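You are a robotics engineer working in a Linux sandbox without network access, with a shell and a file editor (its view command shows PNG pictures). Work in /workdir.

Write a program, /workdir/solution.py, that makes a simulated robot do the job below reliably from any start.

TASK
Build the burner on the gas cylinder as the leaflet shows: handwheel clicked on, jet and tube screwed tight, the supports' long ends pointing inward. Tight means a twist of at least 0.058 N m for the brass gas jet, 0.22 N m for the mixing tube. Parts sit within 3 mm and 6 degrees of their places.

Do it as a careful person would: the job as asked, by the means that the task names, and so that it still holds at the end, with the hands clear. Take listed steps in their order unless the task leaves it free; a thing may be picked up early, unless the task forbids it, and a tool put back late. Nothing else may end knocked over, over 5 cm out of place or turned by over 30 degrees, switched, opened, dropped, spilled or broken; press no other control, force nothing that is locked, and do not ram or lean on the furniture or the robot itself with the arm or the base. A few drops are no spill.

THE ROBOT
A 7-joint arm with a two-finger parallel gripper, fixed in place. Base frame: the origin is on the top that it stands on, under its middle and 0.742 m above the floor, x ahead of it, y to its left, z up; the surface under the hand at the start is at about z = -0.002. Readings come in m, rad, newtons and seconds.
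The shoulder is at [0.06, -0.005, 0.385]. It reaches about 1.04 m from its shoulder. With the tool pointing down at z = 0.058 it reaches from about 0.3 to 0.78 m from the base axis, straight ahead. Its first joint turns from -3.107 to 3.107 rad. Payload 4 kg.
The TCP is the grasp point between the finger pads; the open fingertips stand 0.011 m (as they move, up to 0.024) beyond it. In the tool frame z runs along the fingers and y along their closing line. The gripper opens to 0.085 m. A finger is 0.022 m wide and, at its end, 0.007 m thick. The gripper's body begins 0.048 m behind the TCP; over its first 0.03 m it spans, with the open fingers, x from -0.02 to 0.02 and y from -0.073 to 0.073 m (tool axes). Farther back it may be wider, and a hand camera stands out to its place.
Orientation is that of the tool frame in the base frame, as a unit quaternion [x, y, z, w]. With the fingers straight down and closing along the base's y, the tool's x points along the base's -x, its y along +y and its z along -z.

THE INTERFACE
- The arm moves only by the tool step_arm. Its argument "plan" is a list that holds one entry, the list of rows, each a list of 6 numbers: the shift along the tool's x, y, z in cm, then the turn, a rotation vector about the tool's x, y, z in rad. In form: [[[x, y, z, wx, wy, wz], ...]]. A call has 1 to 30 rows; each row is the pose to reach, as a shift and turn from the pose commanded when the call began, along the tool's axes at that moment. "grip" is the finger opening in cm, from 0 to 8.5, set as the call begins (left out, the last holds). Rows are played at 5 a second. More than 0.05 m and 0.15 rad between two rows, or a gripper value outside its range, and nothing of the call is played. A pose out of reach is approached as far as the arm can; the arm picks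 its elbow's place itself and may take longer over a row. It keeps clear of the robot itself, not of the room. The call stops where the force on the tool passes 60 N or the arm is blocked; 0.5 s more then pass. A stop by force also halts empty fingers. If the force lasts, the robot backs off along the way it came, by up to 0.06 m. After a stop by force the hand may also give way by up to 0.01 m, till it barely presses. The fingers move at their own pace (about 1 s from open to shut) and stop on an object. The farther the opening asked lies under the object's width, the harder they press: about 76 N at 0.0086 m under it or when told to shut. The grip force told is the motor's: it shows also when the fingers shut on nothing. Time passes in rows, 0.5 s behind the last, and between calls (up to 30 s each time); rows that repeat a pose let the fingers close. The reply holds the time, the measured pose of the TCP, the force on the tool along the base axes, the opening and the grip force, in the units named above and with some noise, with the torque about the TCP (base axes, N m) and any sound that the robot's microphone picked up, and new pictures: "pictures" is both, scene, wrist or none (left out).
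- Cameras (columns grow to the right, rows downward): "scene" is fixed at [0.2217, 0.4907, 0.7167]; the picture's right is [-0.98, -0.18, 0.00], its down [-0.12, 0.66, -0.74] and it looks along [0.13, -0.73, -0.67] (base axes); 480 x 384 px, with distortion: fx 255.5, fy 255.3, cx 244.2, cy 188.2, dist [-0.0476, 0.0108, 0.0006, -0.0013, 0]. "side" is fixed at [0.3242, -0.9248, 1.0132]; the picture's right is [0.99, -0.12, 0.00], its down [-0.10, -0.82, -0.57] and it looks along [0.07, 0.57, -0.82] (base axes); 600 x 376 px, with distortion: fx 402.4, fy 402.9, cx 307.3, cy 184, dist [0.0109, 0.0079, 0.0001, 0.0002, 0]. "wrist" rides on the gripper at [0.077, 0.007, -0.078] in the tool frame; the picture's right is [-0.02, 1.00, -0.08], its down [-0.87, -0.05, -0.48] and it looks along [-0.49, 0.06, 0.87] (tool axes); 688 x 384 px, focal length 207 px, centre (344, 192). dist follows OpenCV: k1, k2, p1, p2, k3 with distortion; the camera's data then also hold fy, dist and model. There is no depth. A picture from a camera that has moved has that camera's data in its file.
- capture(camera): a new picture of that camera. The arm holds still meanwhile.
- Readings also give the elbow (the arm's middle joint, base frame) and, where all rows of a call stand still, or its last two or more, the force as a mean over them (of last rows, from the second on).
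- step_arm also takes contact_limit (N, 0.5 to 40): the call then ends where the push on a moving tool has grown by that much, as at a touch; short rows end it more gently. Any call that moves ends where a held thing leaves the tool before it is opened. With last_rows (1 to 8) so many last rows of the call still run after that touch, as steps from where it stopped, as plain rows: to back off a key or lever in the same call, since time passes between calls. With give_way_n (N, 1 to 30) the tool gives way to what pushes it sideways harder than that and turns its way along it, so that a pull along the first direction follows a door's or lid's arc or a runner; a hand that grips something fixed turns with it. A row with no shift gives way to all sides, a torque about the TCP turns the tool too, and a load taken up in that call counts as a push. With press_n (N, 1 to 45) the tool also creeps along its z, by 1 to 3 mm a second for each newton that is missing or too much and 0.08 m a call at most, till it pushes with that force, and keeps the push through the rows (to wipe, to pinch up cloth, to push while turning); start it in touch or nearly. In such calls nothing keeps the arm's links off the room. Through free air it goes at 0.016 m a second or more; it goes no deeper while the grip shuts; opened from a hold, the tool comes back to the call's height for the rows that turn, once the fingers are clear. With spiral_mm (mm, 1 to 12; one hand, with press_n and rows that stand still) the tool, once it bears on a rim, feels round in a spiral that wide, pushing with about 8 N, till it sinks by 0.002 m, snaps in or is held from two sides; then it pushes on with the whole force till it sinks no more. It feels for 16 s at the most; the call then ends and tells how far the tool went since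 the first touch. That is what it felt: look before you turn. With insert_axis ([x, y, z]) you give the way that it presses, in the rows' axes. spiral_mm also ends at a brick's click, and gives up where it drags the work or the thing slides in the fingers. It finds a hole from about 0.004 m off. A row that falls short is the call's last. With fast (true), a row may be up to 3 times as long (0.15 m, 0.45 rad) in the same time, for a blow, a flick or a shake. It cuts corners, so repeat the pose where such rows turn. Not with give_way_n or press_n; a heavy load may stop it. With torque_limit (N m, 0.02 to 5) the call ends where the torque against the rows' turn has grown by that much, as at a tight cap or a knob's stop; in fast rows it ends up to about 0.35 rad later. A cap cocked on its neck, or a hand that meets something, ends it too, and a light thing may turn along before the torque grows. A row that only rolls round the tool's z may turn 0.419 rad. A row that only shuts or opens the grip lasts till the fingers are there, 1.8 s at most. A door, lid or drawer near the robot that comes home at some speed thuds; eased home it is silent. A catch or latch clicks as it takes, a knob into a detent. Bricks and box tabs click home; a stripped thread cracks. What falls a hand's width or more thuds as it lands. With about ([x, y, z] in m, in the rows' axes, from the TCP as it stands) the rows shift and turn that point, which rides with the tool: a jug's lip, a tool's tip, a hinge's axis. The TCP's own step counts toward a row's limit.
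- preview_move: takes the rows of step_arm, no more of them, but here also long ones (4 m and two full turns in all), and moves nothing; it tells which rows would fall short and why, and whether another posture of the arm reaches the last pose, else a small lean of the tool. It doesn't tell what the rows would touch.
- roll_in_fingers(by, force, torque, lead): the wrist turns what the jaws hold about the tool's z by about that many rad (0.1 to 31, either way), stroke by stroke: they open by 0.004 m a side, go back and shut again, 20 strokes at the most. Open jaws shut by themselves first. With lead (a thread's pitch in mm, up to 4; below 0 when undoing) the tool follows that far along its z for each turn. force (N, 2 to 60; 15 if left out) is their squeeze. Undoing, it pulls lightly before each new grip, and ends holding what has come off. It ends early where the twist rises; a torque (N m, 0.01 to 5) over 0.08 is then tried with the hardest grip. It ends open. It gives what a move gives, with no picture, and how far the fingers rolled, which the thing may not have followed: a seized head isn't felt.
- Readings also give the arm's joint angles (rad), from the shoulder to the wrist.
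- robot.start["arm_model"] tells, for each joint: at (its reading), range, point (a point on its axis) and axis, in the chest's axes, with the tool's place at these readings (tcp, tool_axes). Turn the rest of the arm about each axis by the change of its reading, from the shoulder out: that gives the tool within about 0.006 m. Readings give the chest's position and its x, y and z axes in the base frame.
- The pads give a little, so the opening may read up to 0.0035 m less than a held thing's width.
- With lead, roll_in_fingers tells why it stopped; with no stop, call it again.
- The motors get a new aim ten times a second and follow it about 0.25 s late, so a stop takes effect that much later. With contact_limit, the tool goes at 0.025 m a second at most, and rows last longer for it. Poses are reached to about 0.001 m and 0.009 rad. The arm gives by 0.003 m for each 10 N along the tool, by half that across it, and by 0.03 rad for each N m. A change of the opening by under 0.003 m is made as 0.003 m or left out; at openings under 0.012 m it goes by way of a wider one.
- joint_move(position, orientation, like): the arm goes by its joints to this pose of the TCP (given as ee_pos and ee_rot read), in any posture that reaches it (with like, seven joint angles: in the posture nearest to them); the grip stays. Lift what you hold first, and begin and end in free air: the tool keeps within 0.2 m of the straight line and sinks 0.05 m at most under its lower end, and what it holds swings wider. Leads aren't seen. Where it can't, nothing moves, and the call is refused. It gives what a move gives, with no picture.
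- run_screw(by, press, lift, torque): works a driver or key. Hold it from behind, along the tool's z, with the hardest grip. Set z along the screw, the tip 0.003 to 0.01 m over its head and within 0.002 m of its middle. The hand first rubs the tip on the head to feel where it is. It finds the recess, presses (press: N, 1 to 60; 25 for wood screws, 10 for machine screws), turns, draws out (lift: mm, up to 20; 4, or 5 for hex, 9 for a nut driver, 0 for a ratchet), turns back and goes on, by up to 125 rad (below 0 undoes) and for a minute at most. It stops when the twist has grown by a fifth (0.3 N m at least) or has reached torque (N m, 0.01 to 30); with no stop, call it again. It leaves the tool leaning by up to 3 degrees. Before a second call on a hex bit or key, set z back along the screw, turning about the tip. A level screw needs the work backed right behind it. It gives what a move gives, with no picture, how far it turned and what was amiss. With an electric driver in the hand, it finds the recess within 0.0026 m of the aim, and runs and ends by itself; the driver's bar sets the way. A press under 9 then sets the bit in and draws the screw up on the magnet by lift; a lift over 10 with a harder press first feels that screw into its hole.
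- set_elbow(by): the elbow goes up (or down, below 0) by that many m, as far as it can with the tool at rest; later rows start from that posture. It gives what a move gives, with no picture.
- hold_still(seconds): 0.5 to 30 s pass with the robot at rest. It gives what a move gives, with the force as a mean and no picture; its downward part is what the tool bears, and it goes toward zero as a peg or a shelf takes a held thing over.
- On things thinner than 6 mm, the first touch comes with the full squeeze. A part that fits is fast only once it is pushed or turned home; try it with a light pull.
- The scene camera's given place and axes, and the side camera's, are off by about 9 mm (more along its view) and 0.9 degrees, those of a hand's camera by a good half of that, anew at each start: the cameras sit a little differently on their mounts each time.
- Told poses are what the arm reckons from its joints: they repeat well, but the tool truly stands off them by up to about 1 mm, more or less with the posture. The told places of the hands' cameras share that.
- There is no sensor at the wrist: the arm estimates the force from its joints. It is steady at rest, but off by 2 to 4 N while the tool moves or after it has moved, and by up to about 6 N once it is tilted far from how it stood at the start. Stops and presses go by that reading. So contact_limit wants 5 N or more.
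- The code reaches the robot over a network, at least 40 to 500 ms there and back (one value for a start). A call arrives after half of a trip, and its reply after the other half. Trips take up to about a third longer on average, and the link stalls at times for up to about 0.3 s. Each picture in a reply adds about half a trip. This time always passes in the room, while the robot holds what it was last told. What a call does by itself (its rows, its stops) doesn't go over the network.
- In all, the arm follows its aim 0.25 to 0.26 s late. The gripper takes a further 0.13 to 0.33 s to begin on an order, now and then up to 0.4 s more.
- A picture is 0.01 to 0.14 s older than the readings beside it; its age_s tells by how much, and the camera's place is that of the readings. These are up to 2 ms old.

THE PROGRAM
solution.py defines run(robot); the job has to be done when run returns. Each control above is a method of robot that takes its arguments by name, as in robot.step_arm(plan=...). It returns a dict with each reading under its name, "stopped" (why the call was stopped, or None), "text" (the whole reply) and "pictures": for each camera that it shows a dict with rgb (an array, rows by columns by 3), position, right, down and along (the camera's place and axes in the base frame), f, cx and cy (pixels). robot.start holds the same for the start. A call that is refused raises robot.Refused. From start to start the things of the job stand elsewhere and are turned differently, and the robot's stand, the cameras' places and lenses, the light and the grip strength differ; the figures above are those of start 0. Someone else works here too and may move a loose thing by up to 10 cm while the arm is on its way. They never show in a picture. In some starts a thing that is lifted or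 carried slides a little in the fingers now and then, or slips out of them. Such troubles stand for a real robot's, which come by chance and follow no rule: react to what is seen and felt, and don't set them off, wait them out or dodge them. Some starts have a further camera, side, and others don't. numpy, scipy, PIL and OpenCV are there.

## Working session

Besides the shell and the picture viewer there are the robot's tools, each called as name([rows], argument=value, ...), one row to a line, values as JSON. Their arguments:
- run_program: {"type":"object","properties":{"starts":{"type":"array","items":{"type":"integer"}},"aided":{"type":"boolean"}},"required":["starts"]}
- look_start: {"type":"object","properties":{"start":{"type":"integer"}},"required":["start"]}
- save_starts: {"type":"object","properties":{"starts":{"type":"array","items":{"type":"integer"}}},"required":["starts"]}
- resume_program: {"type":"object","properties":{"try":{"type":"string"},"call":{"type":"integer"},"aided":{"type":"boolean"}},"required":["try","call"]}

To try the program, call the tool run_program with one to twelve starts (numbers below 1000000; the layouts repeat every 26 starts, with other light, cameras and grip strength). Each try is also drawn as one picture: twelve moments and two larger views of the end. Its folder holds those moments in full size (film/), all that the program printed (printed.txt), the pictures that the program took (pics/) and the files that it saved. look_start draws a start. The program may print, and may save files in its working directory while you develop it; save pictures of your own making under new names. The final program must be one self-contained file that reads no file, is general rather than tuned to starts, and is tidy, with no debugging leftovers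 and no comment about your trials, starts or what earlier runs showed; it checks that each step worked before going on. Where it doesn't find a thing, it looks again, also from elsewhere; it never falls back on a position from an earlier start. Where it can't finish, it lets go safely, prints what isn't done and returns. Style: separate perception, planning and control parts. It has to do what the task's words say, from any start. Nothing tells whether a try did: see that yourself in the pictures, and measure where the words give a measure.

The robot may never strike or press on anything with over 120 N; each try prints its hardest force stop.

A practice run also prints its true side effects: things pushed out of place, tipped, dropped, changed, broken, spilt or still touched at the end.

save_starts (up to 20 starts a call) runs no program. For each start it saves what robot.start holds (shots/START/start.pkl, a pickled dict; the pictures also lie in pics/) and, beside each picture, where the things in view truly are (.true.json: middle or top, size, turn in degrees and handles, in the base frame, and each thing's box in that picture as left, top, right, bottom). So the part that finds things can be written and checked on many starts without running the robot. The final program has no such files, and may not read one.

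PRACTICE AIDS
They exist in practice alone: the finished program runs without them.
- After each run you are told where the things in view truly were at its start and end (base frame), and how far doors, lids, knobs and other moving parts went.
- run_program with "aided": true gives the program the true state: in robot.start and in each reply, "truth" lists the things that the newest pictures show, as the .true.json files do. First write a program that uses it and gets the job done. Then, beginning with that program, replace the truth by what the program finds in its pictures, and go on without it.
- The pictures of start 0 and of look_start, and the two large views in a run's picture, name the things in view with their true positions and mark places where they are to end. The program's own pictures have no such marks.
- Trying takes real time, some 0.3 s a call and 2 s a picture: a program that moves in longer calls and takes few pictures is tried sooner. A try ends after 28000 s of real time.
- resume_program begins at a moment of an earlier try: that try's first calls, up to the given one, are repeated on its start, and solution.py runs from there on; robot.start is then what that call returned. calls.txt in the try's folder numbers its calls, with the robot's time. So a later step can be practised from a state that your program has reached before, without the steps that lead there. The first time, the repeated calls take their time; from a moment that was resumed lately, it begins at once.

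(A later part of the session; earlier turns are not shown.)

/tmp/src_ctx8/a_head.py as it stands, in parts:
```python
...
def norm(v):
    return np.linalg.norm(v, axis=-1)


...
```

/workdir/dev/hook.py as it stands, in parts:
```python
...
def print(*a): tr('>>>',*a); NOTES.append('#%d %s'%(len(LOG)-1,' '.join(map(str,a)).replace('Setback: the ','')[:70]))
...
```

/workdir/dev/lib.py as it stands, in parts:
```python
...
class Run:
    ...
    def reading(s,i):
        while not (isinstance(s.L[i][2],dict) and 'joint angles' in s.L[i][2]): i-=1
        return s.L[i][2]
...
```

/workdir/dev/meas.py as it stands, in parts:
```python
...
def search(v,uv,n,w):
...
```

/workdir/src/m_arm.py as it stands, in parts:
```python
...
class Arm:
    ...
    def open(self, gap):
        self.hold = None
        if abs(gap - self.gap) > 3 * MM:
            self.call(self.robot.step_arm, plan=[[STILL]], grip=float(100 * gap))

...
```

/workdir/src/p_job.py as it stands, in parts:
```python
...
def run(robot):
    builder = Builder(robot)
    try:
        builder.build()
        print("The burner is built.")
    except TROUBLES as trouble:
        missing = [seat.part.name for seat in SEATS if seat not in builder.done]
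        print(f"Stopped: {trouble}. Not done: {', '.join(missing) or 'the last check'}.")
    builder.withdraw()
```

```bash
cd /workdir && cat dev/hook.py dev/inject.py dev/forcedrag.py dev/none.py; cat dev/lib.py; cat dev/s2.sh dev/s3.sh dev/sb.sh dev/ed.py; ls runs | tail -30; du -sh runs; df -h /workdir | tail -1
```

```text
# ---- dev hook ----
import pickle as _pk, time as _time, traceback as _tb
np.set_printoptions(precision=3,suppress=True,linewidth=200)
LOG=[]; TRUTH={}; _F=open('trace.txt','w'); _print=print; NOTES=[]; ROBOT=None
def tr(*a): _print('#%d t%.0f c%.0f'%(len(LOG)-1,ROBOT.t if ROBOT else 0,_time.process_time()),*a,file=_F,flush=True)
def print(*a): tr('>>>',*a); NOTES.append('#%d %s'%(len(LOG)-1,' '.join(map(str,a)).replace('Setback: the ','')[:70]))
def r1(x): return np.round(np.asarray(x,float),1)
class Rec:
    def __init__(s,r):
        s._r=r; s.start=r.start; s.Refused=r.Refused; LOG.append(('start',{},s._pack(r.start))); s.t=0
    def _pack(s,o):
        o=dict(o); o['pictures']={k:dict(v,rgb=cv2.imencode('.png',np.asarray(v['rgb']))[1]) for k,v in (o.get('pictures') or {}).items() if k=='wrist'}; return o
    def __getattr__(s,n):
        def f(**k):
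            try: o=getattr(s._r,n)(**k)
            except s.Refused as e:
                LOG.append((n,k,str(e))); tr('REFUSED',n,str(e)[:200]); raise
            LOG.append((n,k,s._pack(o))); s.t=o.get('time') or s.t
            if n=='capture':
                for nm in {t['name'] for t in o.get('truth') or []}: TRUTH[nm]=[t for t in o['truth'] if t['name']==nm]
            ex=[l for l in o['text'].split('\n') if 'so far' not in l and l.split(':')[0] not in ('time','ee_pos','ee_rot','contact_force','mean force','torque','finger_gap','finger_force','joint angles','elbow','chest position','chest axes',"joints allow a turn about the tool's z of")]
            if ex and n!='capture': tr('   ',n,' | '.join(ex).replace('the force on the tool changed by as much as was asked','TOUCH')[:150],o.get('contact_force'))
            if s.t>globals().get('TMAX',2500): raise RuntimeError('too long')
            return o
        return f
def dif(part,a,b):
    "shift of the middle (mm) and tilt (deg) from frame a to frame b"
    ax=2 if part.round else 0
    return '%s %.1fdeg'%(r1((apply(b,part.shape.middle)-apply(a,part.shape.middle))/MM),max(angle_between(a[:3,k],b[:3,k]) for k in (2,ax))/DEG)
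def vs_truth(part,frame):
    ts=[truth_thing(t,size_of(frame)) for n,tt in TRUTH.items() if NAMES.get(n) is part for t in tt]
    return ' err '+dif(part,min(ts,key=lambda t:norm(t.middle-apply(frame,part.shape.middle))).frame,frame) if ts else ''
def wrap_(owner,name,say):
    f=owner[name] if isinstance(owner,dict) else getattr(owner,name)
    def g(*a,**k):
        r=f(*a,**k)
        try: m=say(r,*a)
        except Exception: m=_tb.format_exc()[-300:]
        if m: tr(name,m)
        return r
    owner.__setitem__(name,g) if isinstance(owner,dict) else setattr(owner,name,g)
def say_tf(r): 
    return 'None' if r is None else 'grip %d cost %.1f %.1f tilts %s'%(r.hold.part.grips.index(r.hold.grip),r.pick.cost,r.place.cost,[round(angle_between((b.frame@inverse(r.hold.frame))[:3,2],-EZ)/DEG) for b in (r.pick,r.place)])
STATES={}
def snap(b):
    sc=b.scene; STATES[len(LOG)-1]=dict(mount=b.arm.camera.mount,valve=sc.valve,clarity=sc.clarity,level=sc.level,table=sc.table,pal=(sc.palette.room,sc.palette.table),leaflet=sc.things[2].frame,things=[(t.part.name,t.frame,t.seat and SEATS.index(t.seat)) for t in sc.things if t.part])
def hooks(G):
    wrap_(G,'take_stock',lambda r,sc,v:' '.join('%s%s'%(t.part.name.split()[-1][:3],np.round(t.middle[:2],2)) for t in sc.loose()))
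    wrap_(G,'look_again',lambda r,sc,v,t:t.part.name+(' NONE' if not r else ' %d views ag %.2f at %s moved %s%s'%(len(v),agreement(r.shape,r.frame,v),r.middle,dif(t.part,t.frame,r.frame),vs_truth(t.part,r.frame))))
    wrap_(G,'final_sighting',lambda r,p,f,v:'NONE'+vs_truth(p,f) if r is None else 'ag %.2f %s%s'%(agreement(p.shape,r,[v]),dif(p,f,r),vs_truth(p,r)))
    wrap_(G,'frame_in_hand',lambda r,p,f,v:STATES.update({('hand',len(LOG)-1):(p.name,f,r)}) or 'gap %.1f ag %.2f>%.2f %s%s was%s'%(v.gap/MM,agreement(p.shape,v.tool@f,[v]),agreement(p.shape,v.tool@r,[v]),dif(p,f,r),vs_truth(p,v.tool@r),vs_truth(p,v.tool@f)))
    wrap_(G,'frame_on_burner',lambda r,p,h,v,c:STATES.update({('seat',len(LOG)-1):(p.name,h,r)}) or p.name+(' NONE'+vs_truth(p,h) if r is None else ' ag %.2f %s%s'%(agreement(p.shape,r,v),dif(p,h,r),vs_truth(p,r))))
    wrap_(Search,'match_tumbled',lambda r,s,m,x:x>.045 and (snap(BUILDER) or STATES.update({('perch',len(LOG)-1):(s.part.name,pose(m),len(s.views))})) or '%s r%.2f z%.2f merit %.2f/%.2f %s'%(s.part.name,x,m[2],r[0],s.scene.clarity,r[1] and 'at %s%s'%(r[1].middle,vs_truth(s.part,r[1].frame))))
    wrap_(Arm,'drag',lambda r,a,t,w:'tilt %.0f way %s'%(angle_between(t[:3,2],-EZ)/DEG,w))
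    wrap_(Arm,'insert',lambda r,a,f,c:'%s at %s F %s'%(r,dif(a.hold.part,f,a.pose@a.hold.frame),a.reading['contact_force']))
    wrap_(Arm,'press',lambda r,a,d,f,s:'%g N at %s'%(f,r1(a.pose[:3,3]/MM)))
    wrap_(Planner,'detour',lambda r,*a:say_tf(r))
    wrap_(Scout,'locate',lambda r,s,p:snap(BUILDER))
    wrap_(Scout,'survey',lambda r,s:snap(BUILDER) or 'valve %s %.3f level %.1f'%(s.scene.valve[:3,3],size_of(s.scene.valve),s.scene.level/MM))
    wrap_(Builder,'do_step',lambda r,b,s:snap(b) or '===== '+s.part.name)
    wrap_(Builder,'__init__',lambda r,b,rb:G.update(BUILDER=b))
    pk=Builder.pick
    def pick(b,t,tf): tr('pick',t.part.name,say_tf(tf)); return pk(b,t,tf)
    Builder.pick=pick
hooks(globals())
_run=run
def run(robot):
    global ROBOT
    ROBOT=Rec(robot)
    try: _run(ROBOT)
    except Exception: tr(_tb.format_exc()); _print(_tb.format_exc()[-400:])
    _print('t%.0f c%.0f'%(ROBOT.t,_time.process_time()),'; '.join(NOTES[:3]+NOTES[3:][-1:]),len(NOTES))
    _pk.dump(LOG,open('log.pkl','wb')); _pk.dump(STATES,open('states.pkl','wb'))


# ---- dev: practice drops ----
TMAX=7000; ATTEMPTS=4
_travel=Scout.travel; _DROPPED=set(); _NOW=[None]
def _drop_travel(self,goal,gap=None):
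    arm=self.arm; hold=arm.hold; kin=self.planner.kinematics
    if not hold or _NOW[0] in _DROPPED or norm((kin.chain(goal)[0][:3,3]-self.scene.valve[:3,3]))>.2: return _travel(self,goal,gap)
    _DROPPED.add(_NOW[0]); rng=np.random.default_rng(int(abs(self.scene.valve[0,3])*1e7)+_NOW[0])
    if rng.random()>DROP_SHARE: return _travel(self,goal,gap)
    stops=[arm.joints]+self.planner.route(arm.joints,goal,arm.gap,hold)
    path=np.vstack([np.linspace(a,b,40) for a,b in itertools.pairwise(stops)]); pos=np.array([kin.chain(q)[0][:3,3] for q in path])
    s=np.r_[0,np.cumsum(norm(np.diff(pos,axis=0)))]
    at=s[-1]-rng.uniform(.02,.14) if rng.random()<NEAR_SHARE else rng.uniform(0,s[-1])
    k=min(np.searchsorted(s,at),len(s)-1)
    for q in stops[1:k//40+1]: arm.swing(q)
    arm.swing(path[k]); arm.open(min(arm.gap+.02,.085)); arm.rest(1.0)
    raise Setback(f'INJ the {hold.part.name} dropped at r %.2f z %.2f'%(norm((pos[k]-self.scene.valve[:3,3])[:2]),pos[k][2]))
Scout.travel=_drop_travel
DROP_SHARE=1.0; NEAR_SHARE=.5
_do=Builder.do_step
def _do_step(self,seat):
    _NOW[0]=SEATS.index(seat)
    if seat.part in (HEAD,CAP) and SEATS[_NOW[0]-1] not in self.done: return
    try: _do(self,seat)
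    except Setback as e: print('FAILED',e)
Builder.do_step=_do_step
def _build(self):
    self.scout.survey()
    for seat in SEATS: self.do_step(seat)
    if len(self.done)<9: raise Setback('some')
Builder.build=_build
_DRAGGED=set(); _fetch=Builder.fetch
def _drag_fetch(self,seat,misplaced):
    if not misplaced and _NOW[0] in _DROPPED and _NOW[0] not in _DRAGGED:
        thing=self.scout.locate(seat.part)[0]
        if seat.part is not SUPPORT or thing.middle[2]<.04:
            _DRAGGED.add(_NOW[0]); self.planner.detour=lambda *a:None
            try: self.lay_anew(thing,seat)
            except Setback as e: print('DRAGFAIL',e)
            del self.planner.detour
    return _fetch(self,seat,misplaced)
Builder.fetch=_drag_fetch

import glob,pickle,sys,time,os
for _f in sorted(glob.glob('/workdir/src/*.py')): exec(compile(open(_f).read(),_f,'exec'))
np.set_printoptions(precision=3,suppress=True,linewidth=200)
def loadrun(d,pat='*',cam=None):
    ws=[pickle.load(open(f,'rb')) for f in sorted(glob.glob(f'{d}/{pat}.pkl'))]
    if cam is None: T=ws[0]['T']; cam=Camera({'ee_pos':T[:3,3],'ee_rot':Rotation.from_matrix(T[:3,:3]).as_quat()},ws[0])
    tr={}
    for w in ws:
        for t in w.get('truth') or []: tr[(t['name'],round(t['centre'][0],2) if 'support' in t['name'] else 0,round(t['centre'][1],2) if 'support' in t['name'] else 0)]=t
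    return cam,[View(w,cam,w['gap'] or .085) for w in ws],list(tr.values())
def tile(ims,cols,out='/workdir/dev/v.png'):
    ims=list(ims)
    while len(ims)%cols: ims.append(ims[0]*0)
    cv2.imwrite(out,np.vstack([np.hstack(ims[i:i+cols]) for i in range(0,len(ims),cols)]))
def overlay(v,items,size=(480,400),pad=8,label='',mask=False,whole=False):
    P=[v.outline(s,f,2.0)[1] for s,f in items]; A=np.clip(np.vstack(P),0,v.size)
    lo,hi=(np.zeros(2),v.size) if whole else (A.min(0)-pad,A.max(0)+pad); z=min(size/(hi-lo)); c=(lo+hi)/2
    M=np.array([[z,0,size[0]/2-z*c[0]],[0,z,size[1]/2-z*c[1]]])
    src=v.rgb[:,:,::-1].copy()
    if mask: src[~v.open_sight,0]=120
    im=cv2.warpAffine(src,M,size,flags=cv2.INTER_CUBIC); im=(255*(im/255.)**0.8).astype(np.uint8)
    for pts,col in zip(P,[(255,0,255),(0,255,0),(255,255,0),(0,0,255)]*5):
        for p in np.clip(pts@M[:,:2].T+M[:,2],-9,9999): cv2.circle(im,tuple(np.round(p).astype(int)),1 if z>1.5 else 0,col,-1)
    cv2.putText(im,label,(3,14),0,0.5,(0,255,255),1); return im
NAMES={'red handwheel':WHEEL,'brass gas jet':JET,'wind shield':SHIELD,'mixing tube':TUBE,'brass burner head':HEAD,'black burner cap':CAP,'pan support':SUPPORT,'parts board':BOARD,'slotted block':BLOCK}
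def truth_thing(t,s):
    c=np.array(t['centre']); y=t['yaw']*DEG; ti=t['tilt']*DEG; p=NAMES.get(t['name'])
    sh=p.shape if p else {'leaflet':LEAFLET}.get(t['name'])
    if sh is None: return None
    R=rotation(y*EZ)
    if p is SUPPORT: R=R@rotation(-ti*EY)
    elif p and t['tilt']>20: R=axes_from(heading(y-90*DEG)*np.sin(ti)+EZ*np.cos(ti),EZ)
    return Thing(sh,pose(c,R*s)@pose(-sh.middle),part=p)
def loadlog(d):
    L=pickle.load(open(f'/workdir/runs/{d}/log.pkl','rb'))
    for n,k,o in L:
        if isinstance(o,dict):
            for p in o['pictures'].values(): p['rgb']=cv2.imdecode(p['rgb'],1)
    return L
def logviews(d):
    "camera, {call number: view}, truth by name"
    L=loadlog(d); cam=Camera(L[0][2],L[1][2]['pictures']['wrist']); gap=L[0][2]['finger_gap']; V={}; T={}
    for i,(n,k,o) in enumerate(L):
        if not isinstance(o,dict): continue
        if n=='capture':
            V[i]=View(o['pictures']['wrist'],cam,min(gap,.085)); V[i].truth=o.get('truth') or []
            for nm in {t['name'] for t in V[i].truth}:
                ts=[t for t in V[i].truth if t['name']==nm]
                if len(ts)>=len(T.get(nm,[])): T[nm]=ts
        else: gap=o['finger_gap']
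    return cam,V,T
class Replay:
    class Refused(Exception): pass
    def __init__(s,d,strict=True): s.L=loadlog(d); s.i=0; s.start=s.L[0][2]; s.t=0
    def __getattr__(s,n):
        def f(**k):
            s.i+=1; m,kk,o=s.L[s.i]
            assert m==n,('replay diverged',s.i,m,n)
            if isinstance(o,str): raise s.Refused(o)
            s.t=o.get('time') or s.t
            return o
        return f
def loadsurvey(d):
    "scene after survey, views by call, truth"
    cam,V,T=logviews(d); S=pickle.load(open(f'/tmp/sv_{d}.pk','rb')); cam.mount=S['mount']
    sc=Scene(); sc.set_table(S['table']); sc.valve=S['valve']; sc.level=S['level']; ks=sorted(V)
    sc.palette=Palette([V[k] for k in ks[1:5]]); sc.things+=[Thing(CYLINDER,sc.valve),Thing(LEAFLET,S['leaflet'],.01)]
    return sc,V,T
PN={p.name:p for p in KIT}
class Run:
    def __init__(s,d):
        d=os.path.basename(glob.glob(f'/workdir/runs/{d.replace("_","_start") if "start" not in d else d}')[0])
        s.d=d; s.L=pickle.load(open(f'/workdir/runs/{d}/log.pkl','rb')); s.S=pickle.load(open(f'/workdir/runs/{d}/states.pkl','rb')); s.kin=Kinematics(s.L[0][2])
        s.keys=sorted(k for k in s.S if isinstance(k,int)); s.cam=Camera(s.L[0][2],s.L[1][2]['pictures']['wrist'])
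        if s.keys: s.cam.mount=s.S[s.keys[0]]['mount']
    def reading(s,i):
        while not (isinstance(s.L[i][2],dict) and 'joint angles' in s.L[i][2]): i-=1
        return s.L[i][2]
    def q(s,i): return np.array(s.reading(i)['joint angles'])
    def caps(s,a,b): return [i for i in range(a,min(b+1,len(s.L))) if s.L[i][0]=='capture']
    def view(s,i):
        p=dict(s.L[i][2]['pictures']['wrist']); p['rgb']=cv2.imdecode(p['rgb'],1); v=View(p,s.cam,float(np.clip(s.reading(i)['finger_gap'],0,.085))); v.truth=s.L[i][2].get('truth') or []; return v
    def scene(s,i):
        S=s.S[max(k for k in s.keys if k<=i)]; sc=Scene(); sc.set_table(S['table']); sc.valve=S['valve']; sc.floor=sc.level=S['level']; sc.headroom=.14; sc.clarity=S.get('clarity',.7)
        sc.palette=Palette.__new__(Palette); sc.palette.room,sc.palette.table=S['pal']; sc.things+=[Thing(CYLINDER,sc.valve),Thing(LEAFLET,S['leaflet'],.01)]
        for n,F,k in S['things']: sc.put(PN[n],F,None if k is None else SEATS[k])
        return sc
def why(pl,q,gap,hold=None,ignored=None):
    "which thing is nearest to which body point"
    sc=pl.scene; keep=sc.things; r=pl.room(q,gap,hold,ignored); k=r.argmin(); n=len(hand_points(round(gap/MM))[0]); who='floor/wall'
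    for t in keep:
        sc.things=[x for x in keep if x is not t]
        if pl.room(q,gap,hold,ignored)[k]>r[k]+1e-6: who=t.part.name if t.part else {id(CYLINDER):'cyl',id(LEAFLET):'leaflet',id(ROBOT_STAND):'stand'}[id(t.shape)]
    sc.things=keep
    return '%.1f %s %s'%(r[k]/MM,'hand%s'%np.round(hand_points(round(gap/MM))[0][k]/MM) if k<n else 'arm%d'%(k-n) if k<n+12 else 'load',who)
import re
def events(R,name):
    return [(int(l.split()[0][1:]),l) for l in open(f'/workdir/runs/{R.d}/trace.txt') if l.startswith('#') and re.match(name,l.split(None,3)[3])]
def comb_caps(R,k):
    "captures that fed the take_stock at call k"
    prev=max([0]+[i for i,l in events(R,'take_stock|look_again|>>>|do_step|find_perched|match_tumbled|frame_on') if i<k]); return R.caps(prev+1,k)
def truths(V,p):
    T=[]
    for v in V[::-1]:
        for t in v.truth:
            if NAMES.get(t['name']) is p and all(p is SUPPORT and norm(np.array(t['centre'])-u['centre'])>.01 for u in T): T.append(t)
    return T
def load_cases(*files):
    for f in files:
        for n,table,valve,level,clarity,pal,leaf,things,views,pn,T in pickle.load(open(f,'rb')):
            def make(table=table,valve=valve,level=level,clarity=clarity,pal=pal,leaf=leaf,things=things,views=views):
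                sc=Scene(); sc.set_table(table); sc.valve=valve; sc.floor=sc.level=level; sc.headroom=.14; sc.clarity=clarity
                sc.palette=Palette.__new__(Palette); sc.palette.room,sc.palette.table=pal; sc.things+=[Thing(CYLINDER,valve),Thing(LEAFLET,leaf,.01)]
                for nm,F,k in things: sc.put(PN[nm],F,None if k is None else SEATS[k])
                V=[]
                for rgb,tool,gap,focal,centre,mount in views:
                    v=View.__new__(View); v.camera=Camera.__new__(Camera); v.camera.mount=mount; v.rgb,v.tool,v.gap,v.focal,v.centre=rgb,tool,gap,focal,centre
                    v.size=np.array(rgb.shape[1::-1]); v.vivid=vivid(rgb); v.tones=tones_of(blur(rgb,.7)); v.edge_maps=edge_maps(v.vivid); V.append(v)
                return sc,V
            yield n,make,PN[pn],T
def mc_cases(f):
    R=None
    for d,pn,fr in pickle.load(open(f,'rb')):
        if R is None or R.d!=d: R=Run(d)
        P=PN[pn]; seat=[s for s in SEATS if s.part is P][0]; sc=R.scene(R.keys[0])
        for st in SEATS[:SEATS.index(seat)]: sc.forget(sc.loose(st.part)[:1]); sc.put(st.part,sc.valve@st.frame,st)
        sc.forget(sc.loose(P)[:1]); yield R,sc,Planner(R.kin,sc),sc.put(P,fr),seat
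#!/bin/bash
# s2.sh RUN_START first-call last-call [width]: compact trace
./show.sh $1 p 400 | awk -v a=$2 -v b=$3 '{k=substr($1,2)+0} k>=a&&k<=b' | sed 's/ t[0-9]* / /; s/take_stock.*\(...\[[^[]*\)$/stock ..\1/; s/ moved \[[^]]*\] [0-9.]*d//; s/match_tumbled/mt/; s/pan support/sup/; s/mixing //; s/burner //; s/gas //; s/wind //; s/hand\(wheel\)/\1/; s/ cost / /; s/ tilts / /; s/stopped: //; s/step_arm //; s/>>> the />>> /' | sed "s/ *|* *hardest press.* N//" | grep -v " detour grip\|^#[0-9]* *\(joint_move\|hold_still\)* *\[" | cut -c1-${4:-130}
#!/bin/bash
# s3.sh RUN: setbacks, drags and steps only
./s2.sh $1 ${2:-0} ${3:-9999} 90 | grep ">>>\|drag\|=====\|REFUSED" | sed 's/do_step ===== /OK /; s/>>> //; s/INJ the/INJ/; s/ dropped at//; s/ way .*//' | tr '\n' ';'; echo
#!/bin/bash
# sb.sh RUN [before] : setbacks with context
for d in /workdir/runs/$1*; do grep -q ">>> S\|REFUSED\|Trace" $d/trace.txt && { echo "== ${d##*/}"; grep -B${2:-2} ">>> S\|REFUSED\|Trace" $d/trace.txt | grep -v '^--' | sed 's/  */ /g; s/; the commanded pose.*got//' | cut -c1-170; }; done; true
def sub(f,a,b):
    f='/workdir/'+f; s=open(f).read(); assert s.count(a)==1,(f,a,s.count(a)); open(f,'w').write(s.replace(a,b))
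def between(f,a,b,new):
    f='/workdir/'+f; s=open(f).read(); assert s.count(a)==1,(f,a,s.count(a)); i=s.index(a); j=s.index(b,i+1) if b else len(s); open(f,'w').write(s[:i]+new+s[j:])
024_start64
025_start78
025_start80
025_start81
025_start84
025_start86
025_start87
025_start88
025_start94
025_start95
025_start97
025_start98
025_start99
026_start100
026_start101
026_start103
026_start66
026_start67
026_start81
026_start97
027_start104
027_start105
027_start106
027_start107
027_start108
027_start109
028_start106
028_start108
028_start109
028_start110
6.3G	runs
/dev/vda        252G  8.4G   73G  11% /
```

```bash
cd /workdir/dev && for s in 106 108 109 110; do echo "== $s"; ./s3.sh 028_start$s; done; cat show.sh; cat pv.py pw.py
```

```text
== 106

== 108

== 109

== 110

#!/bin/bash
# show.sh RUN_START sed-range [width]
sed 's/  */ /g; s/; the commanded pose.*\(got\|one\)//; s/\[ /[/g; s/ \]/]/g; s/deg/d/g; s/final_sighting/fs/; s/look_again/la/; s/frame_in_hand/fih/; s/frame_on_burner/fob/; s/ 2 views//; s/ c[0-9]* / /; s/Setback: //' /workdir/runs/${1/_/_start}/trace.txt | sed -n "$2" | cut -c1-${3:-200}
from lib import *
# pv.py RUN:call ... : plain pictures (nearest capture at or before)
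ims=[]; Rs={}
for a in sys.argv[1:]:
    d,k=a.split(':'); R=Rs.setdefault(d,None) or Run(d); Rs[d]=R; k=R.caps(0,int(k))[-1]; v=R.view(k); im=(255*(v.rgb[:300,130:560,::-1]/255.)**.75).astype(np.uint8).copy(); cv2.putText(im,f'{d}:{k}',(3,14),0,.5,(0,255,255)); ims.append(im)
tile(ims,3)
from lib import *
# pw.py RUN:call ... : pictures with the next known scene drawn in
ims=[]; Rs={}
for a in sys.argv[1:]:
    d,k=a.split(':'); R=Rs.get(d) or Run(d); Rs={d:R}; sc=R.scene(min([x for x in R.keys if x>=int(k)]+[R.keys[-1]])); k=R.caps(0,int(k))[-1]; v=R.view(k)
    items=[(t.shape,t.frame) for t in sc.things[1:] if v.shows(v.project(apply(t.frame,t.shape.filling))).any() and (apply(inverse(v.pose),apply(t.frame,t.shape.corners))[:,2]>0).all()] or [(VALVE,sc.valve)]
    ims.append(overlay(v,items,(688,384),whole=True)[:310,110:580].copy()); cv2.putText(ims[-1],f'{d}:{k}',(3,14),0,.5,(0,255,255))
tile(ims,3)sed: can't read /workdir/runs/028_startstart106/trace.txt: No such file or directory
sed: can't read /workdir/runs/028_startstart108/trace.txt: No such file or directory
sed: can't read /workdir/runs/028_startstart109/trace.txt: No such file or directory
sed: can't read /workdir/runs/028_startstart110/trace.txt: No such file or directory
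```

```bash
cd /workdir/dev && for s in 106 108 109 110; do echo "== $s"; ./s3.sh 028_$s; done
```

```text
== 106
#48 INJ wheel r 0.21 z 0.13.;#88 drag tilt 0;#143 OK wheel;#162 INJ jet r 0.09 z 0.27.;#208 drag tilt 18;#254 OK jet;#270 INJ shield r 0.05 z 0.29.;#355 drag tilt 0;#459 OK shield;#479 INJ tube r 0.02 z 0.30.;#553 tube wasn't found.;#700 tube wasn't found.;#777 tube wasn't found.;#778 FAILED the tube couldn't be put on;#778 OK tube;#778 OK head;#778 OK cap;#795 INJ sup r 0.09 z 0.35.;#833 sup didn't go home.;#862 arm stopped on its way: None.;#910 sup didn't go home.;#918 FAILED the sup couldn't be put on;#918 OK sup;#934 INJ sup r 0.24 z 0.18.;#948 drag tilt 0;#966 sup isn't in the fingers.;#1030 sup isn't in the fingers.;#1064 OK sup;#1158 sup isn't in the fingers.;#1199 drag tilt 0;#1219 REFUSED joint_move it found no;#1223 REFUSED joint_move it found no;#1241 OK sup;#1241 Stopped: some. Not done: tube, head, burner cap, sup.;
== 108
#46 INJ wheel r 0.19 z 0.14.;#141 wheel wasn't found.;#237 wheel wasn't found.;#336 wheel wasn't found.;#337 FAILED the wheel couldn't be put on;#337 OK wheel;#344 jet isn't where it was.;#387 INJ jet r 0.04 z 0.25.;#455 drag tilt 0;#522 fingers shut to 0 mm, which isn't the width of the jet.;#634 fingers shut to 0 mm, which isn't the width of the jet.;#636 FAILED the jet couldn't be put on;#636 OK jet;#653 INJ shield r 0.23 z 0.19.;#736 drag tilt 0;#764 OK shield;#802 INJ tube r 0.31 z 0.09.;#849 drag tilt 0;#888 OK tube;#906 INJ head r 0.15 z 0.10.;#979 drag tilt 0;#1011 OK head;#1026 INJ cap r 0.07 z 0.31.;#1101 drag tilt 0;#1129 OK cap;#1146 INJ sup r 0.10 z 0.33.;#1179 OK sup;#1196 INJ sup r 0.10 z 0.29.;#1243 drag tilt 18;#1255 fingers shut to 0 mm, which isn't the width of the sup.;#1271 drag tilt 0;#1283 drag tilt 18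;#1301 drag tilt 0;#1314 drag tilt 0;#1314 no hold was found on the sup.;#1320 hand can't get at the sup.;#1321 FAILED the sup couldn't be put on;#1321 OK sup;#1333 drag tilt 0;#1338 hand can't get at the sup.;#1351 drag tilt 18;#1369 drag tilt 18;#1385 drag tilt 18;#1395 fingers met something before they were round the sup.;#1411 fingers met something before they were round the sup.;#1431 fingers met something before they were round the sup.;#1433 FAILED the sup couldn't be put on;#1433 OK sup;#1433 Stopped: some. Not done: wheel, jet, sup, pan support.;
== 109
#76 INJ wheel r 0.18 z 0.25.;#119 drag tilt 0;#133 drag tilt 18;#174 OK wheel;#190 INJ jet r 0.08 z 0.26.;#290 jet wasn't found.;#417 jet wasn't found.;#517 drag tilt 0;#612 jet wasn't found.;#613 FAILED the jet couldn't be put on;#613 OK jet;#629 INJ shield r 0.09 z 0.30.;#669 drag tilt 0;#720 OK shield;#756 INJ tube r 0.45 z 0.21.;#792 drag tilt 0;#806 REFUSED joint_move it found no;#835 OK tube;#841 hand can't get at the head.;#848 hand can't get at the head.;#855 hand can't get at the head.;#951 head wasn't found.;#952 FAILED the head couldn't be put on;#952 OK head;#952 OK cap;#968 INJ sup r 0.05 z 0.39.;#1003 OK sup;#1020 INJ sup r 0.12 z 0.31.;#1064 drag tilt 0;#1127 OK sup;#1175 REFUSED joint_move it found no;#1201 INJ sup r 0.07 z 0.36.;#1249 drag tilt 0;#1306 OK sup;#1306 Stopped: some. Not done: jet, head, burner cap.;
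== 110
#46 INJ wheel r 0.25 z 0.10.;#87 drag tilt 0;#120 OK wheel;#136 INJ jet r 0.27 z 0.18.;#170 drag tilt 0;#213 OK jet;#227 INJ shield r 0.17 z 0.23.;#267 drag tilt 0;#281 shield isn't in the fingers.;#324 shield isn't in the fingers.;#365 fingers shut to 0 mm, which isn't the width of the shield.;#367 FAILED the shield couldn't be put on;#367 OK shield;#406 INJ tube r 0.02 z 0.31.;#433 REFUSED joint_move it found no;#496 drag tilt 0;#588 tube wasn't found.;#704 tube didn't get tight.;#734 OK tube;#745 head isn't in the fingers.;#763 INJ head r 0.09 z 0.31.;#907 head wasn't found.;#1083 head wasn't found.;#1084 FAILED the head couldn't be put on;#1084 OK head;#1084 OK cap;#1099 INJ sup r 0.15 z 0.22.;#1138 OK sup;#1155 INJ sup r 0.13 z 0.35.;#1198 drag tilt 0;#1204 hand can't get at the sup.;#1219 hand can't get at the sup.;#1228 hand can't get at the sup.;#1229 FAILED the sup couldn't be put on;#1229 OK sup;#1234 hand can't get at the sup.;#1243 hand can't get at the sup.;#1256 fingers shut to 0 mm, which isn't the width of the sup.;#1279 drag tilt 18;#1295 fingers shut to 0 mm, which isn't the width of the sup.;#1297 FAILED the sup couldn't be put on;#1297 OK sup;#1297 Stopped: some. Not done: shield, head, burner cap, sup, pan support.;
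```

```bash
cd /workdir/dev && cat > t70.py <<'E'
from lib import *
n=0; st=0
for d in sorted(glob.glob('/workdir/runs/0[12]*')):
    b=os.path.basename(d)
    if b[:3] in('027','028') or not os.path.exists(d+'/states.pkl') or not os.path.exists(d+'/trace.txt'): continue
    txt=open(d+'/trace.txt').read(); st+=1
    ev=[l for l in txt.split('\n') if '>>>' in l and re.search("in the fingers|slipped|lost",l)]
    if not ev: continue
    try: R=Run(b); V=R.S[R.keys[0]]['valve']
    except Exception as e: print(b,'?'); continue
    out=[]
    for l in ev:
        k=int(l.split()[0][1:]); p=np.array(R.reading(k)['ee_pos']); p0=np.array(R.reading(k-1)['ee_pos'])
        out.append('%s %s r%.2f>%.2f z%.2f>%.2f'%(l.split('the ')[1].split(' is')[0].split()[-1][:5],R.L[k][0][:1],norm((p0-V[:3,3])[:2]),norm((p-V[:3,3])[:2]),p0[2],p[2])); n+=1
    print(b.replace('_start',' '),'OK' if 'is built' in txt else 'FAIL',' | '.join(out))
print(n,st)
E
python t70.py
```

```text
021 59 OK shiel s r0.16>0.16 z0.03>0.03
022 64 FAIL shiel s r0.20>0.21 z0.04>0.04 | shiel j r0.25>0.07 z0.09>0.29
022 65 FAIL suppo s r0.23>0.23 z0.13>0.18
022 67 FAIL suppo j r0.22>0.23 z0.16>0.31
022 76 FAIL in s r0.67>0.67 z0.04>0.04 | in s r0.49>0.49 z0.02>0.02
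023 57 OK cap j r0.22>0.10 z0.07>0.35
023 64 OK shiel j r0.20>0.19 z0.09>0.10 | suppo s r0.08>0.08 z0.26>0.26 | suppo s r0.09>0.09 z0.30>0.27
023 66 FAIL head j r0.36>0.16 z0.08>0.30 | suppo j r0.25>0.20 z0.17>0.22
023 67 FAIL suppo j r0.22>0.22 z0.16>0.16 | suppo j r0.22>0.25 z0.16>0.62 | suppo s r0.33>0.33 z0.05>0.10 | suppo j r0.33>0.24 z0.22>0.25
024 64 OK shiel s r0.35>0.35 z0.04>0.08
025 97 FAIL jet s r0.41>0.41 z0.02>0.02 | jet s r0.01>0.01 z0.21>0.21 | jet s r0.01>0.01 z0.21>0.21 | jet s r0.01>0.01 z0.21>0.21
025 99 OK jet j r0.51>0.56 z0.07>0.20 | jet j r0.28>0.08 z0.25>0.25 | cap j r0.21>0.19 z0.07>0.19
026 101 FAIL handw j r0.23>0.20 z0.08>0.16 | tube s r0.17>0.17 z0.02>0.04 | suppo j r0.26>0.21 z0.16>0.20
026 66 FAIL jet j r0.15>0.18 z0.07>0.29
026 67 OK jet j r0.37>0.33 z0.19>0.19
30 40
```

```bash
cd /workdir/dev && ./s2.sh 028_110 1138 1300 150; cat t27.py t42.py; python pw.py 028_110:1190 028_110:1202 028_110:1204 028_110:1219 028_110:1250 028_110:1290
```

```text
#1138 fob sup ag 0.73 [-1.6 0.2 0.2] 2.2d err [-1.6 -0.4 0.4] 1.2d
#1138 do_step ===== sup
#1144 la sup ag 0.62 at [0.188 0.141 0.056] err [-0.2 -0.2 0.4] 1.0d
#1144 pick sup grip 0 1.4 0.3 [15, 18]
#1148 fs ag 0.56 [-1.3 0.5 1.1] 0.0d err [-1.5 0.4 1.5] 1.0d
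#1154 heard: thud, thud [-1.5, -0.3, 3.4]
#1155 >>> INJ the sup dropped at r 0.13 z 0.35.
#1185 stock ..cap[0.49 -0.05]
#1191 mt sup r0.03 z-0.00 merit 0.62/0.67 at [0.285 0.296 0.005] err [-0.9 1.2 1.5] 89.0d
#1191 la sup ag 0.56 at [0.165 0.27 0.017] err [0.7 -0. 2.6] 114.1d
#1198 drag tilt 0 way [-0.083 0.034 0.]
#1204 la sup ag 0.53 at [0.285 0.294 0.004] err [-0.7 -0.5 1.2] 89.3d
#1204 detour None
#1204 >>> hand can't get at the sup.
#1211 mt sup r0.03 z0.02 merit 0.25/0.67 at [0.1 0.314 0.026] err [-58.7 41.6 20.2] 145.1d
#1211 la sup ag 0.62 at [0.159 0.271 0.008] err [0.1 -0.8 1.6] 103.1d
#1219 la sup ag 0.49 at [0.285 0.296 0.005] err [-1.1 1. 1.6] 88.7d
#1219 detour None
#1219 >>> hand can't get at the sup.
#1228 la sup ag 0.38 at [0.285 0.295 0.004] err [-0.7 0.5 1.5] 88.9d
#1228 detour None
#1228 >>> hand can't get at the sup.
#1229 >>> FAILED the sup couldn't be put on
#1229 do_step ===== sup
#1234 la sup ag 0.51 at [0.286 0.296 0.005] err [-0.4 1. 1.7] 88.9d
#1234 detour None
#1234 >>> hand can't get at the sup.
#1243 la sup ag 0.49 at [0.285 0.296 0.005] err [-1.3 0.8 1.8] 89.1d
#1243 detour None
#1243 >>> hand can't get at the sup.
#1249 la sup ag 0.42 at [0.284 0.296 0.004] err [-2.2 1. 0.8] 88.8d
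#1249 pick sup grip 15 7.3 6.6 [51, 54]
#1252 fs ag 0.58 [0.4 -2.2 -0.2] 0.0d err [-1.8 -1.3 0.6] 88.8d
#1255 stopped in row 1: the held thing left the tool [-1.3, -2.2, 1.8]
#1256 >>> fingers shut to 0 mm, which isn't the width of the sup.
#1271 la sup ag 0.49 at [0.287 0.291 0.002] err [0.2 0.3 2.2] 85.5d
#1271 detour None
#1279 drag tilt 18 way [-0. -0.09 0.]
#1285 mt sup r0.03 z0.00 merit 0.25/0.67 at [0.287 0.23 0.026] err [0.4 -62.5 22.6] 157.9d
#1285 la sup ag 0.63 at [0.159 0.271 0.008] err [-0.3 0.2 1.6] 103.4d
#1285 pick sup grip 3 5.9 4.4 [54, 36]
#1291 fs ag 0.36 [0.5 -2.2 0.9] 0.0d err [1.5 -2.4 4.5] 102.0d
#1295 >>> fingers shut to 0 mm, which isn't the width of the sup.
#1297 >>> FAILED the sup couldn't be put on
#1297 do_step ===== sup
#1297 >>> Stopped: some. Not done: shield, head, burner cap, sup, pan support.
from lib import *
def say(r): return 'None' if r is None else 'g%d cost %.1f %.1f tilts %s'%(r.hold.part.grips.index(r.hold.grip),r.pick.cost,r.place.cost,[round(angle_between((b.frame@inverse(r.hold.frame))[:3,2],-EZ)/DEG) for b in (r.pick,r.place)])
for a in sys.argv[1:]:
    d,i,k=a.split(':'); R=Run(d); sc=R.scene(int(i)); pl=Planner(R.kin,sc); seat=SEATS[int(k)]
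    for th in sc.loose(seat.part):
        t=time.time(); tf=pl.fitting(th,seat); t1=time.time(); df=tf or pl.detour(th,seat); t2=time.time(); dr=''
        if not tf:
            try: h,b=pl.drag(th); dr='drag tilt %.0f way %s'%(angle_between((b.frame@inverse(h.frame))[:3,2],-EZ)/DEG,b.way[:2].round(2))
            except Setback as e: dr=str(e)
        print(a,th.middle,say(tf),'|',tf is None and say(df),dr,'t %.1f %.1f %.1f'%(t1-t,t2-t1,time.time()-t2))
from lib import *
import collections
for a in sys.argv[1:]:
    d,i,k=a.split(':'); R=Run(d); sc=R.scene(int(i)); pl=Planner(R.kin,sc); seat=SEATS[int(k)]
    for th in [t for t in sc.loose() if t.part is seat.part]:
        print(th.middle,'z',unit(th.frame[:3,2]),'x',unit(th.frame[:3,0]),'level',sc.level,'valve',sc.valve[:3,3],'way',pl.way_off(th))
        C=collections.Counter()
        for least,hold,b in pl.options(th):
            g=th.part.grips.index(hold.grip); r=b()
            if r is False: C[g,'fouls']+=1
            elif r: C[g,'ok']+=1
            else:
                tool=th.frame@inverse(hold.frame); ps=R.kin.postures(tool)
                C[g,'noIK' if not ps else why(pl,ps[0],opening_for(hold),None,th)]+=1
        for k_,v in list(C.items())[:40]: print(k_,v,end='; ')
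```

View /workdir/dev/v.png

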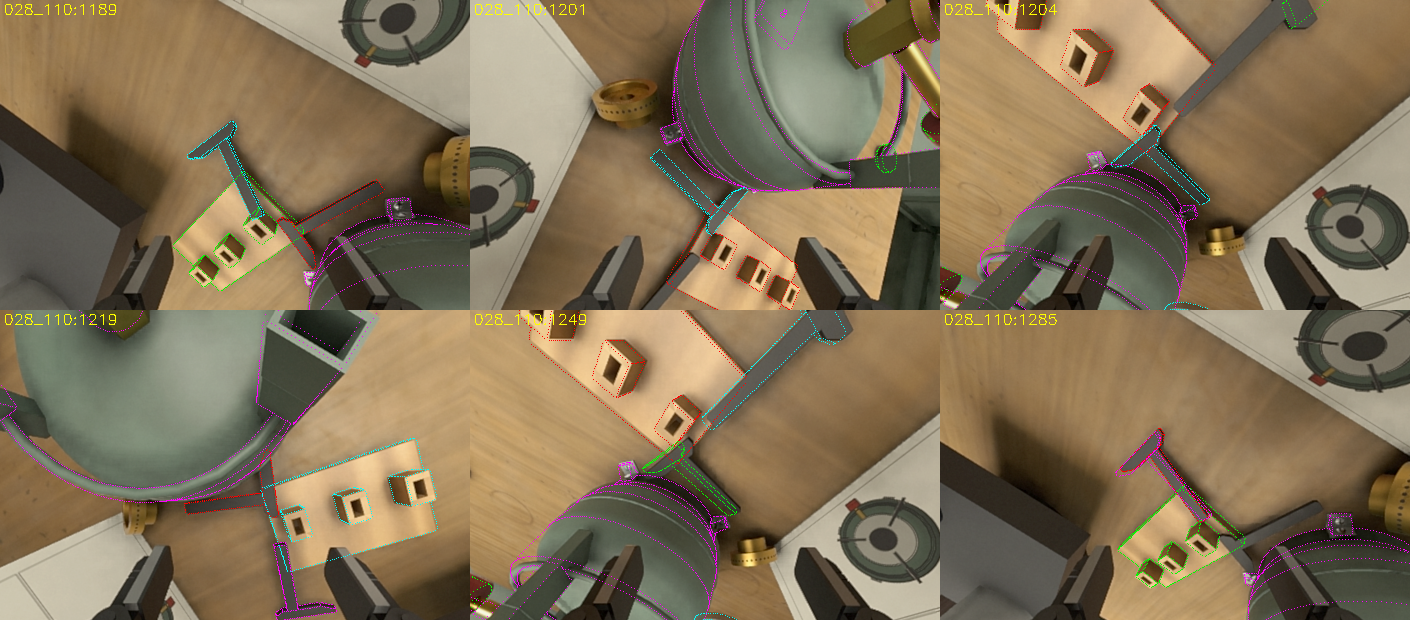

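```bash
cd /workdir/dev && ./s2.sh 028_110 225 368 150; echo; ./s2.sh 028_106 780 1035 150; python pw.py 028_110:275 028_110:318 028_110:360 028_106:828 028_106:832 028_106:905
```

```text
#226 heard: thud [-1.5, -0.5, 1.4]
#227 >>> INJ the shield dropped at r 0.17 z 0.23.
#256 stock ..tub[0.8 0.41]
#260 la shield ag 0.64 at [0.549 0.342 0.013] err [-0.1 1.3 2.1] 12.2d
#267 drag tilt 0 way [0.034 0.083 0.]
#272 mt shield r0.03 z0.01 merit 0.25/0.67 at [0.58 0.401 0.056] err [21. 39.9 46.3] 82.6d
#272 la shield ag 0.63 at [0.559 0.361 0.012] err [-0.3 0.5 1.7] 11.1d
#272 pick shield grip 1 1.9 2.6 [43, 59]
#276 fs ag 0.57 [1.3 -0.1 0.1] 0.0d err [0.9 0.4 1.9] 11.1d
#281 joint_move heard: thud | the held thing left the tool [-4.6, -2.4, 0.1]
#281 >>> shield isn't in the fingers.
#309 stock ..tub[0.8 0.41]
#315 la shield ag 0.57 at [0.585 0.396 0.006] err [-1.2 0.5 1.2] 0.0d
#315 pick shield grip 1 3.2 1.9 [55, 50]
#319 fs ag 0.52 [1.9 -0.5 -0.3] 0.0d err [0.7 -0.1 1.] 0.0d
#324 joint_move the held thing left the tool [-0.3, -0.8, 0.5]
#324 >>> shield isn't in the fingers.
#352 stock ..tub[0.8 0.41]
#356 la shield ag 0.61 at [0.586 0.498 0.006] err [-1.2 -0.3 1.3] 0.0d
#356 pick shield grip 1 4.1 1.5 [64, 41]
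#361 fs ag 0.47 [3. -1.7 0.5] 0.0d err [1.8 -2. 1.8] 0.0d
#365 >>> fingers shut to 0 mm, which isn't the width of the shield.
#367 >>> FAILED the shield couldn't be put on
#367 do_step ===== shield

#783 la sup ag 0.61 at [0.293 -0.673 0.058] err [-0.4 0.1 -0.7] 0.1d
#783 pick sup grip 0 0.0 0.2 [6, 9]
#786 fs ag 0.76 [0.1 -0.5 -0.1] 0.0d err [-0.3 -0.4 -0.8] 0.1d
#795 >>> INJ the sup dropped at r 0.09 z 0.35.
#801 la sup ag 0.68 at [0.41 -0.669 0.058] err [0.2 -0. -0.8] 1.0d
#805 la sup ag 0.57 at [0.41 -0.669 0.058] err [0.2 -0. -0.8] 1.0d
#805 pick sup grip 0 0.1 0.5 [6, 9]
#809 fs ag 0.75 [-0. -0.2 -0.1] 0.0d err [0.2 -0.2 -0.8] 1.0d
#816 fih gap 6.0 ag 0.48>0.56 [-0.2 -0.1 -0.6] 0.2d err [-0.4 -0.4 -0.1] 1.6d was err [-0.6 -0.6 -0.6] 1.5d
#821 stopped in row 5: TOUCH [0.9, 1.2, -0.7]
#822 the tool went since the first touch: [-0.0017, -0.0064, -0.0003] [0.9, 1.2, 7.2]
#822 press 8 N at [357.1 -344.9 297.4]
#823 insert False at [0.6 -7.7 25.4] 0.3d F [1.0, 1.1, 7.2]
#825 fih gap 6.0 ag 0.51>0.60 [-0.2 -0.1 -0.6] 0.2d err [-0.8 -0.7 0.5] 2.6d was err [-1.1 -0.8 -0.1] 2.4d
#826 stopped in row 1: TOUCH [-0.1, 2.6, 1.8]
#830 stopped in row 4: TOUCH [2.7, -0.4, -0.2]
#831 the tool went since the first touch: [0.0091, 0.0004, -0.001] [-1.9, 3.8, 9.6]
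#831 press 8 N at [368.6 -337. 296.7]
#832 insert False at [12.2 -0.4 24.9] 0.9d F [-1.5, 3.6, 7.9]
#833 >>> sup didn't go home.
#847 la sup ag 0.62 at [0.352 -0.671 0.058] err [0.6 0.3 -0.8] 1.0d
#852 la sup ag 0.61 at [0.53 -0.019 0.006] err [-0.1 0.7 -0.1] 1.0d
#852 pick sup grip 0 1.9 0.8 [40, 27]
#856 fs ag 0.80 [0.4 -0. -0.1] 0.0d err [0.3 0.7 -0.1] 1.0d
#862 >>> arm stopped on its way: None.
#876 la sup ag 0.63 at [0.352 -0.671 0.059] err [0.8 0.2 -0.4] 1.0d
#881 la sup ag 0.75 at [0.501 -0.028 0.006] err [-0.1 0.3 -0.1] 0.6d
#881 pick sup grip 0 1.3 1.3 [31, 36]
#885 fs ag 0.77 [-0.2 0.1 0.2] 0.0d err [-0.3 0.4 0.1] 0.6d
#893 fih gap 6.0 ag 0.46>0.48 [-0.2 0. 0.1] 0.1d err [1.2 -0.6 -0.7] 2.5d was err [1.1 -0.7 -0.5] 2.5d
#898 stopped in row 5: TOUCH [-0.9, 2.7, 1.9]
#899 the tool went since the first touch: [-0.0088, 0.0014, -0.0003] [3.0, -2.1, 8.0]
#899 press 8 N at [349.5 -328.8 297.5]
#900 insert False at [-10.7 2.6 23.6] 0.5d F [2.9, -1.1, 6.7]
#902 fih gap 6.0 ag 0.50>0.61 [-0.3 0.1 0.1] 0.1d err [0.5 -0.2 -0.9] 1.0d was err [0.5 -0.4 -0.7] 1.1d
#907 stopped in row 5: TOUCH [1.9, 3.7, 0.7]
#908 the tool went since the first touch: [-0.0106, 0.0047, -0.0004] [3.9, -1.1, 7.8]
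#908 press 8 N at [348. -325. 297.5]
#909 insert False at [-11.5 6.1 23.6] 0.7d F [3.9, -0.8, 8.0]
#910 >>> sup didn't go home.
#918 >>> FAILED the sup couldn't be put on
#918 do_step ===== sup
#924 la sup ag 0.63 at [0.351 -0.671 0.058] err [0.4 0.1 -0.6] 1.0d
#924 pick sup grip 0 0.0 0.1 [6, 9]
#927 fs ag 0.78 [0.4 -0.3 -0.1] 0.0d err [0.7 -0.2 -0.7] 1.0d
#934 >>> INJ the sup dropped at r 0.24 z 0.18.
#941 la sup ag 0.67 at [0.5 -0.031 0.006] err [0. 0.1 -0.1] 0.6d
#945 stopped in row 5: TOUCH [-0.4, 1.0, 2.5]
#948 drag tilt 0 way [-0.09 0. 0.]
#953 mt sup r0.03 z0.01 merit 0.22/0.64 at [0.423 -0.049 -0.004] err [-62.8 -20. 0.7] 88.5d
#953 la sup ag 0.59 at [0.487 -0.029 -0.005] err [0.6 -0.5 0.3] 90.0d
#957 la sup ag 0.70 at [0.486 -0.03 -0.005] err [0.2 -0.6 0.2] 90.0d
#957 pick sup grip 2 2.6 2.3 [18, 18]
#960 fs ag 0.50 [-0.4 0.3 -0.2] 0.0d err [-0.3 -0.3 0.] 90.0d
#966 joint_move heard: thud, thud | the held thing left the tool [-1.3, 0.2, 0.7]
#966 >>> sup isn't in the fingers.
#967 hold_still heard: thud [-0.9, 0.8, 0.9]
#995 stock ..tub[0.55 -0.36]
#1000 la sup ag 0.68 at [0.519 0.111 -0.005] err [-0.4 0. 0.4] 90.0d
#1000 pick sup grip 2 2.4 3.3 [9, 9]
#1004 fs ag 0.53 [-0.9 -0.2 -0.2] 0.0d err [-1.3 -0.2 0.2] 90.0d
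#1020 mt sup r0.03 z0.01 merit 0.48/0.64 at [0.432 -0.703 0.022] err [0.9 3.8 11.7] 111.5d
#1020 la sup ag 0.69 at [0.43 -0.708 0.011] err [-0.8 -0.5 0.7] 107.5d
#1020 pick sup grip 5 5.2 6.1 [37, 54]
#1024 fs ag 0.70 [-0.1 0.5 -0.1] 0.0d err [-0.9 -0. 0.5] 107.5d
#1030 joint_move heard: thud | the held thing left the tool [0.6, -0.1, 1.0]
#1030 >>> sup isn't in the fingers.
```

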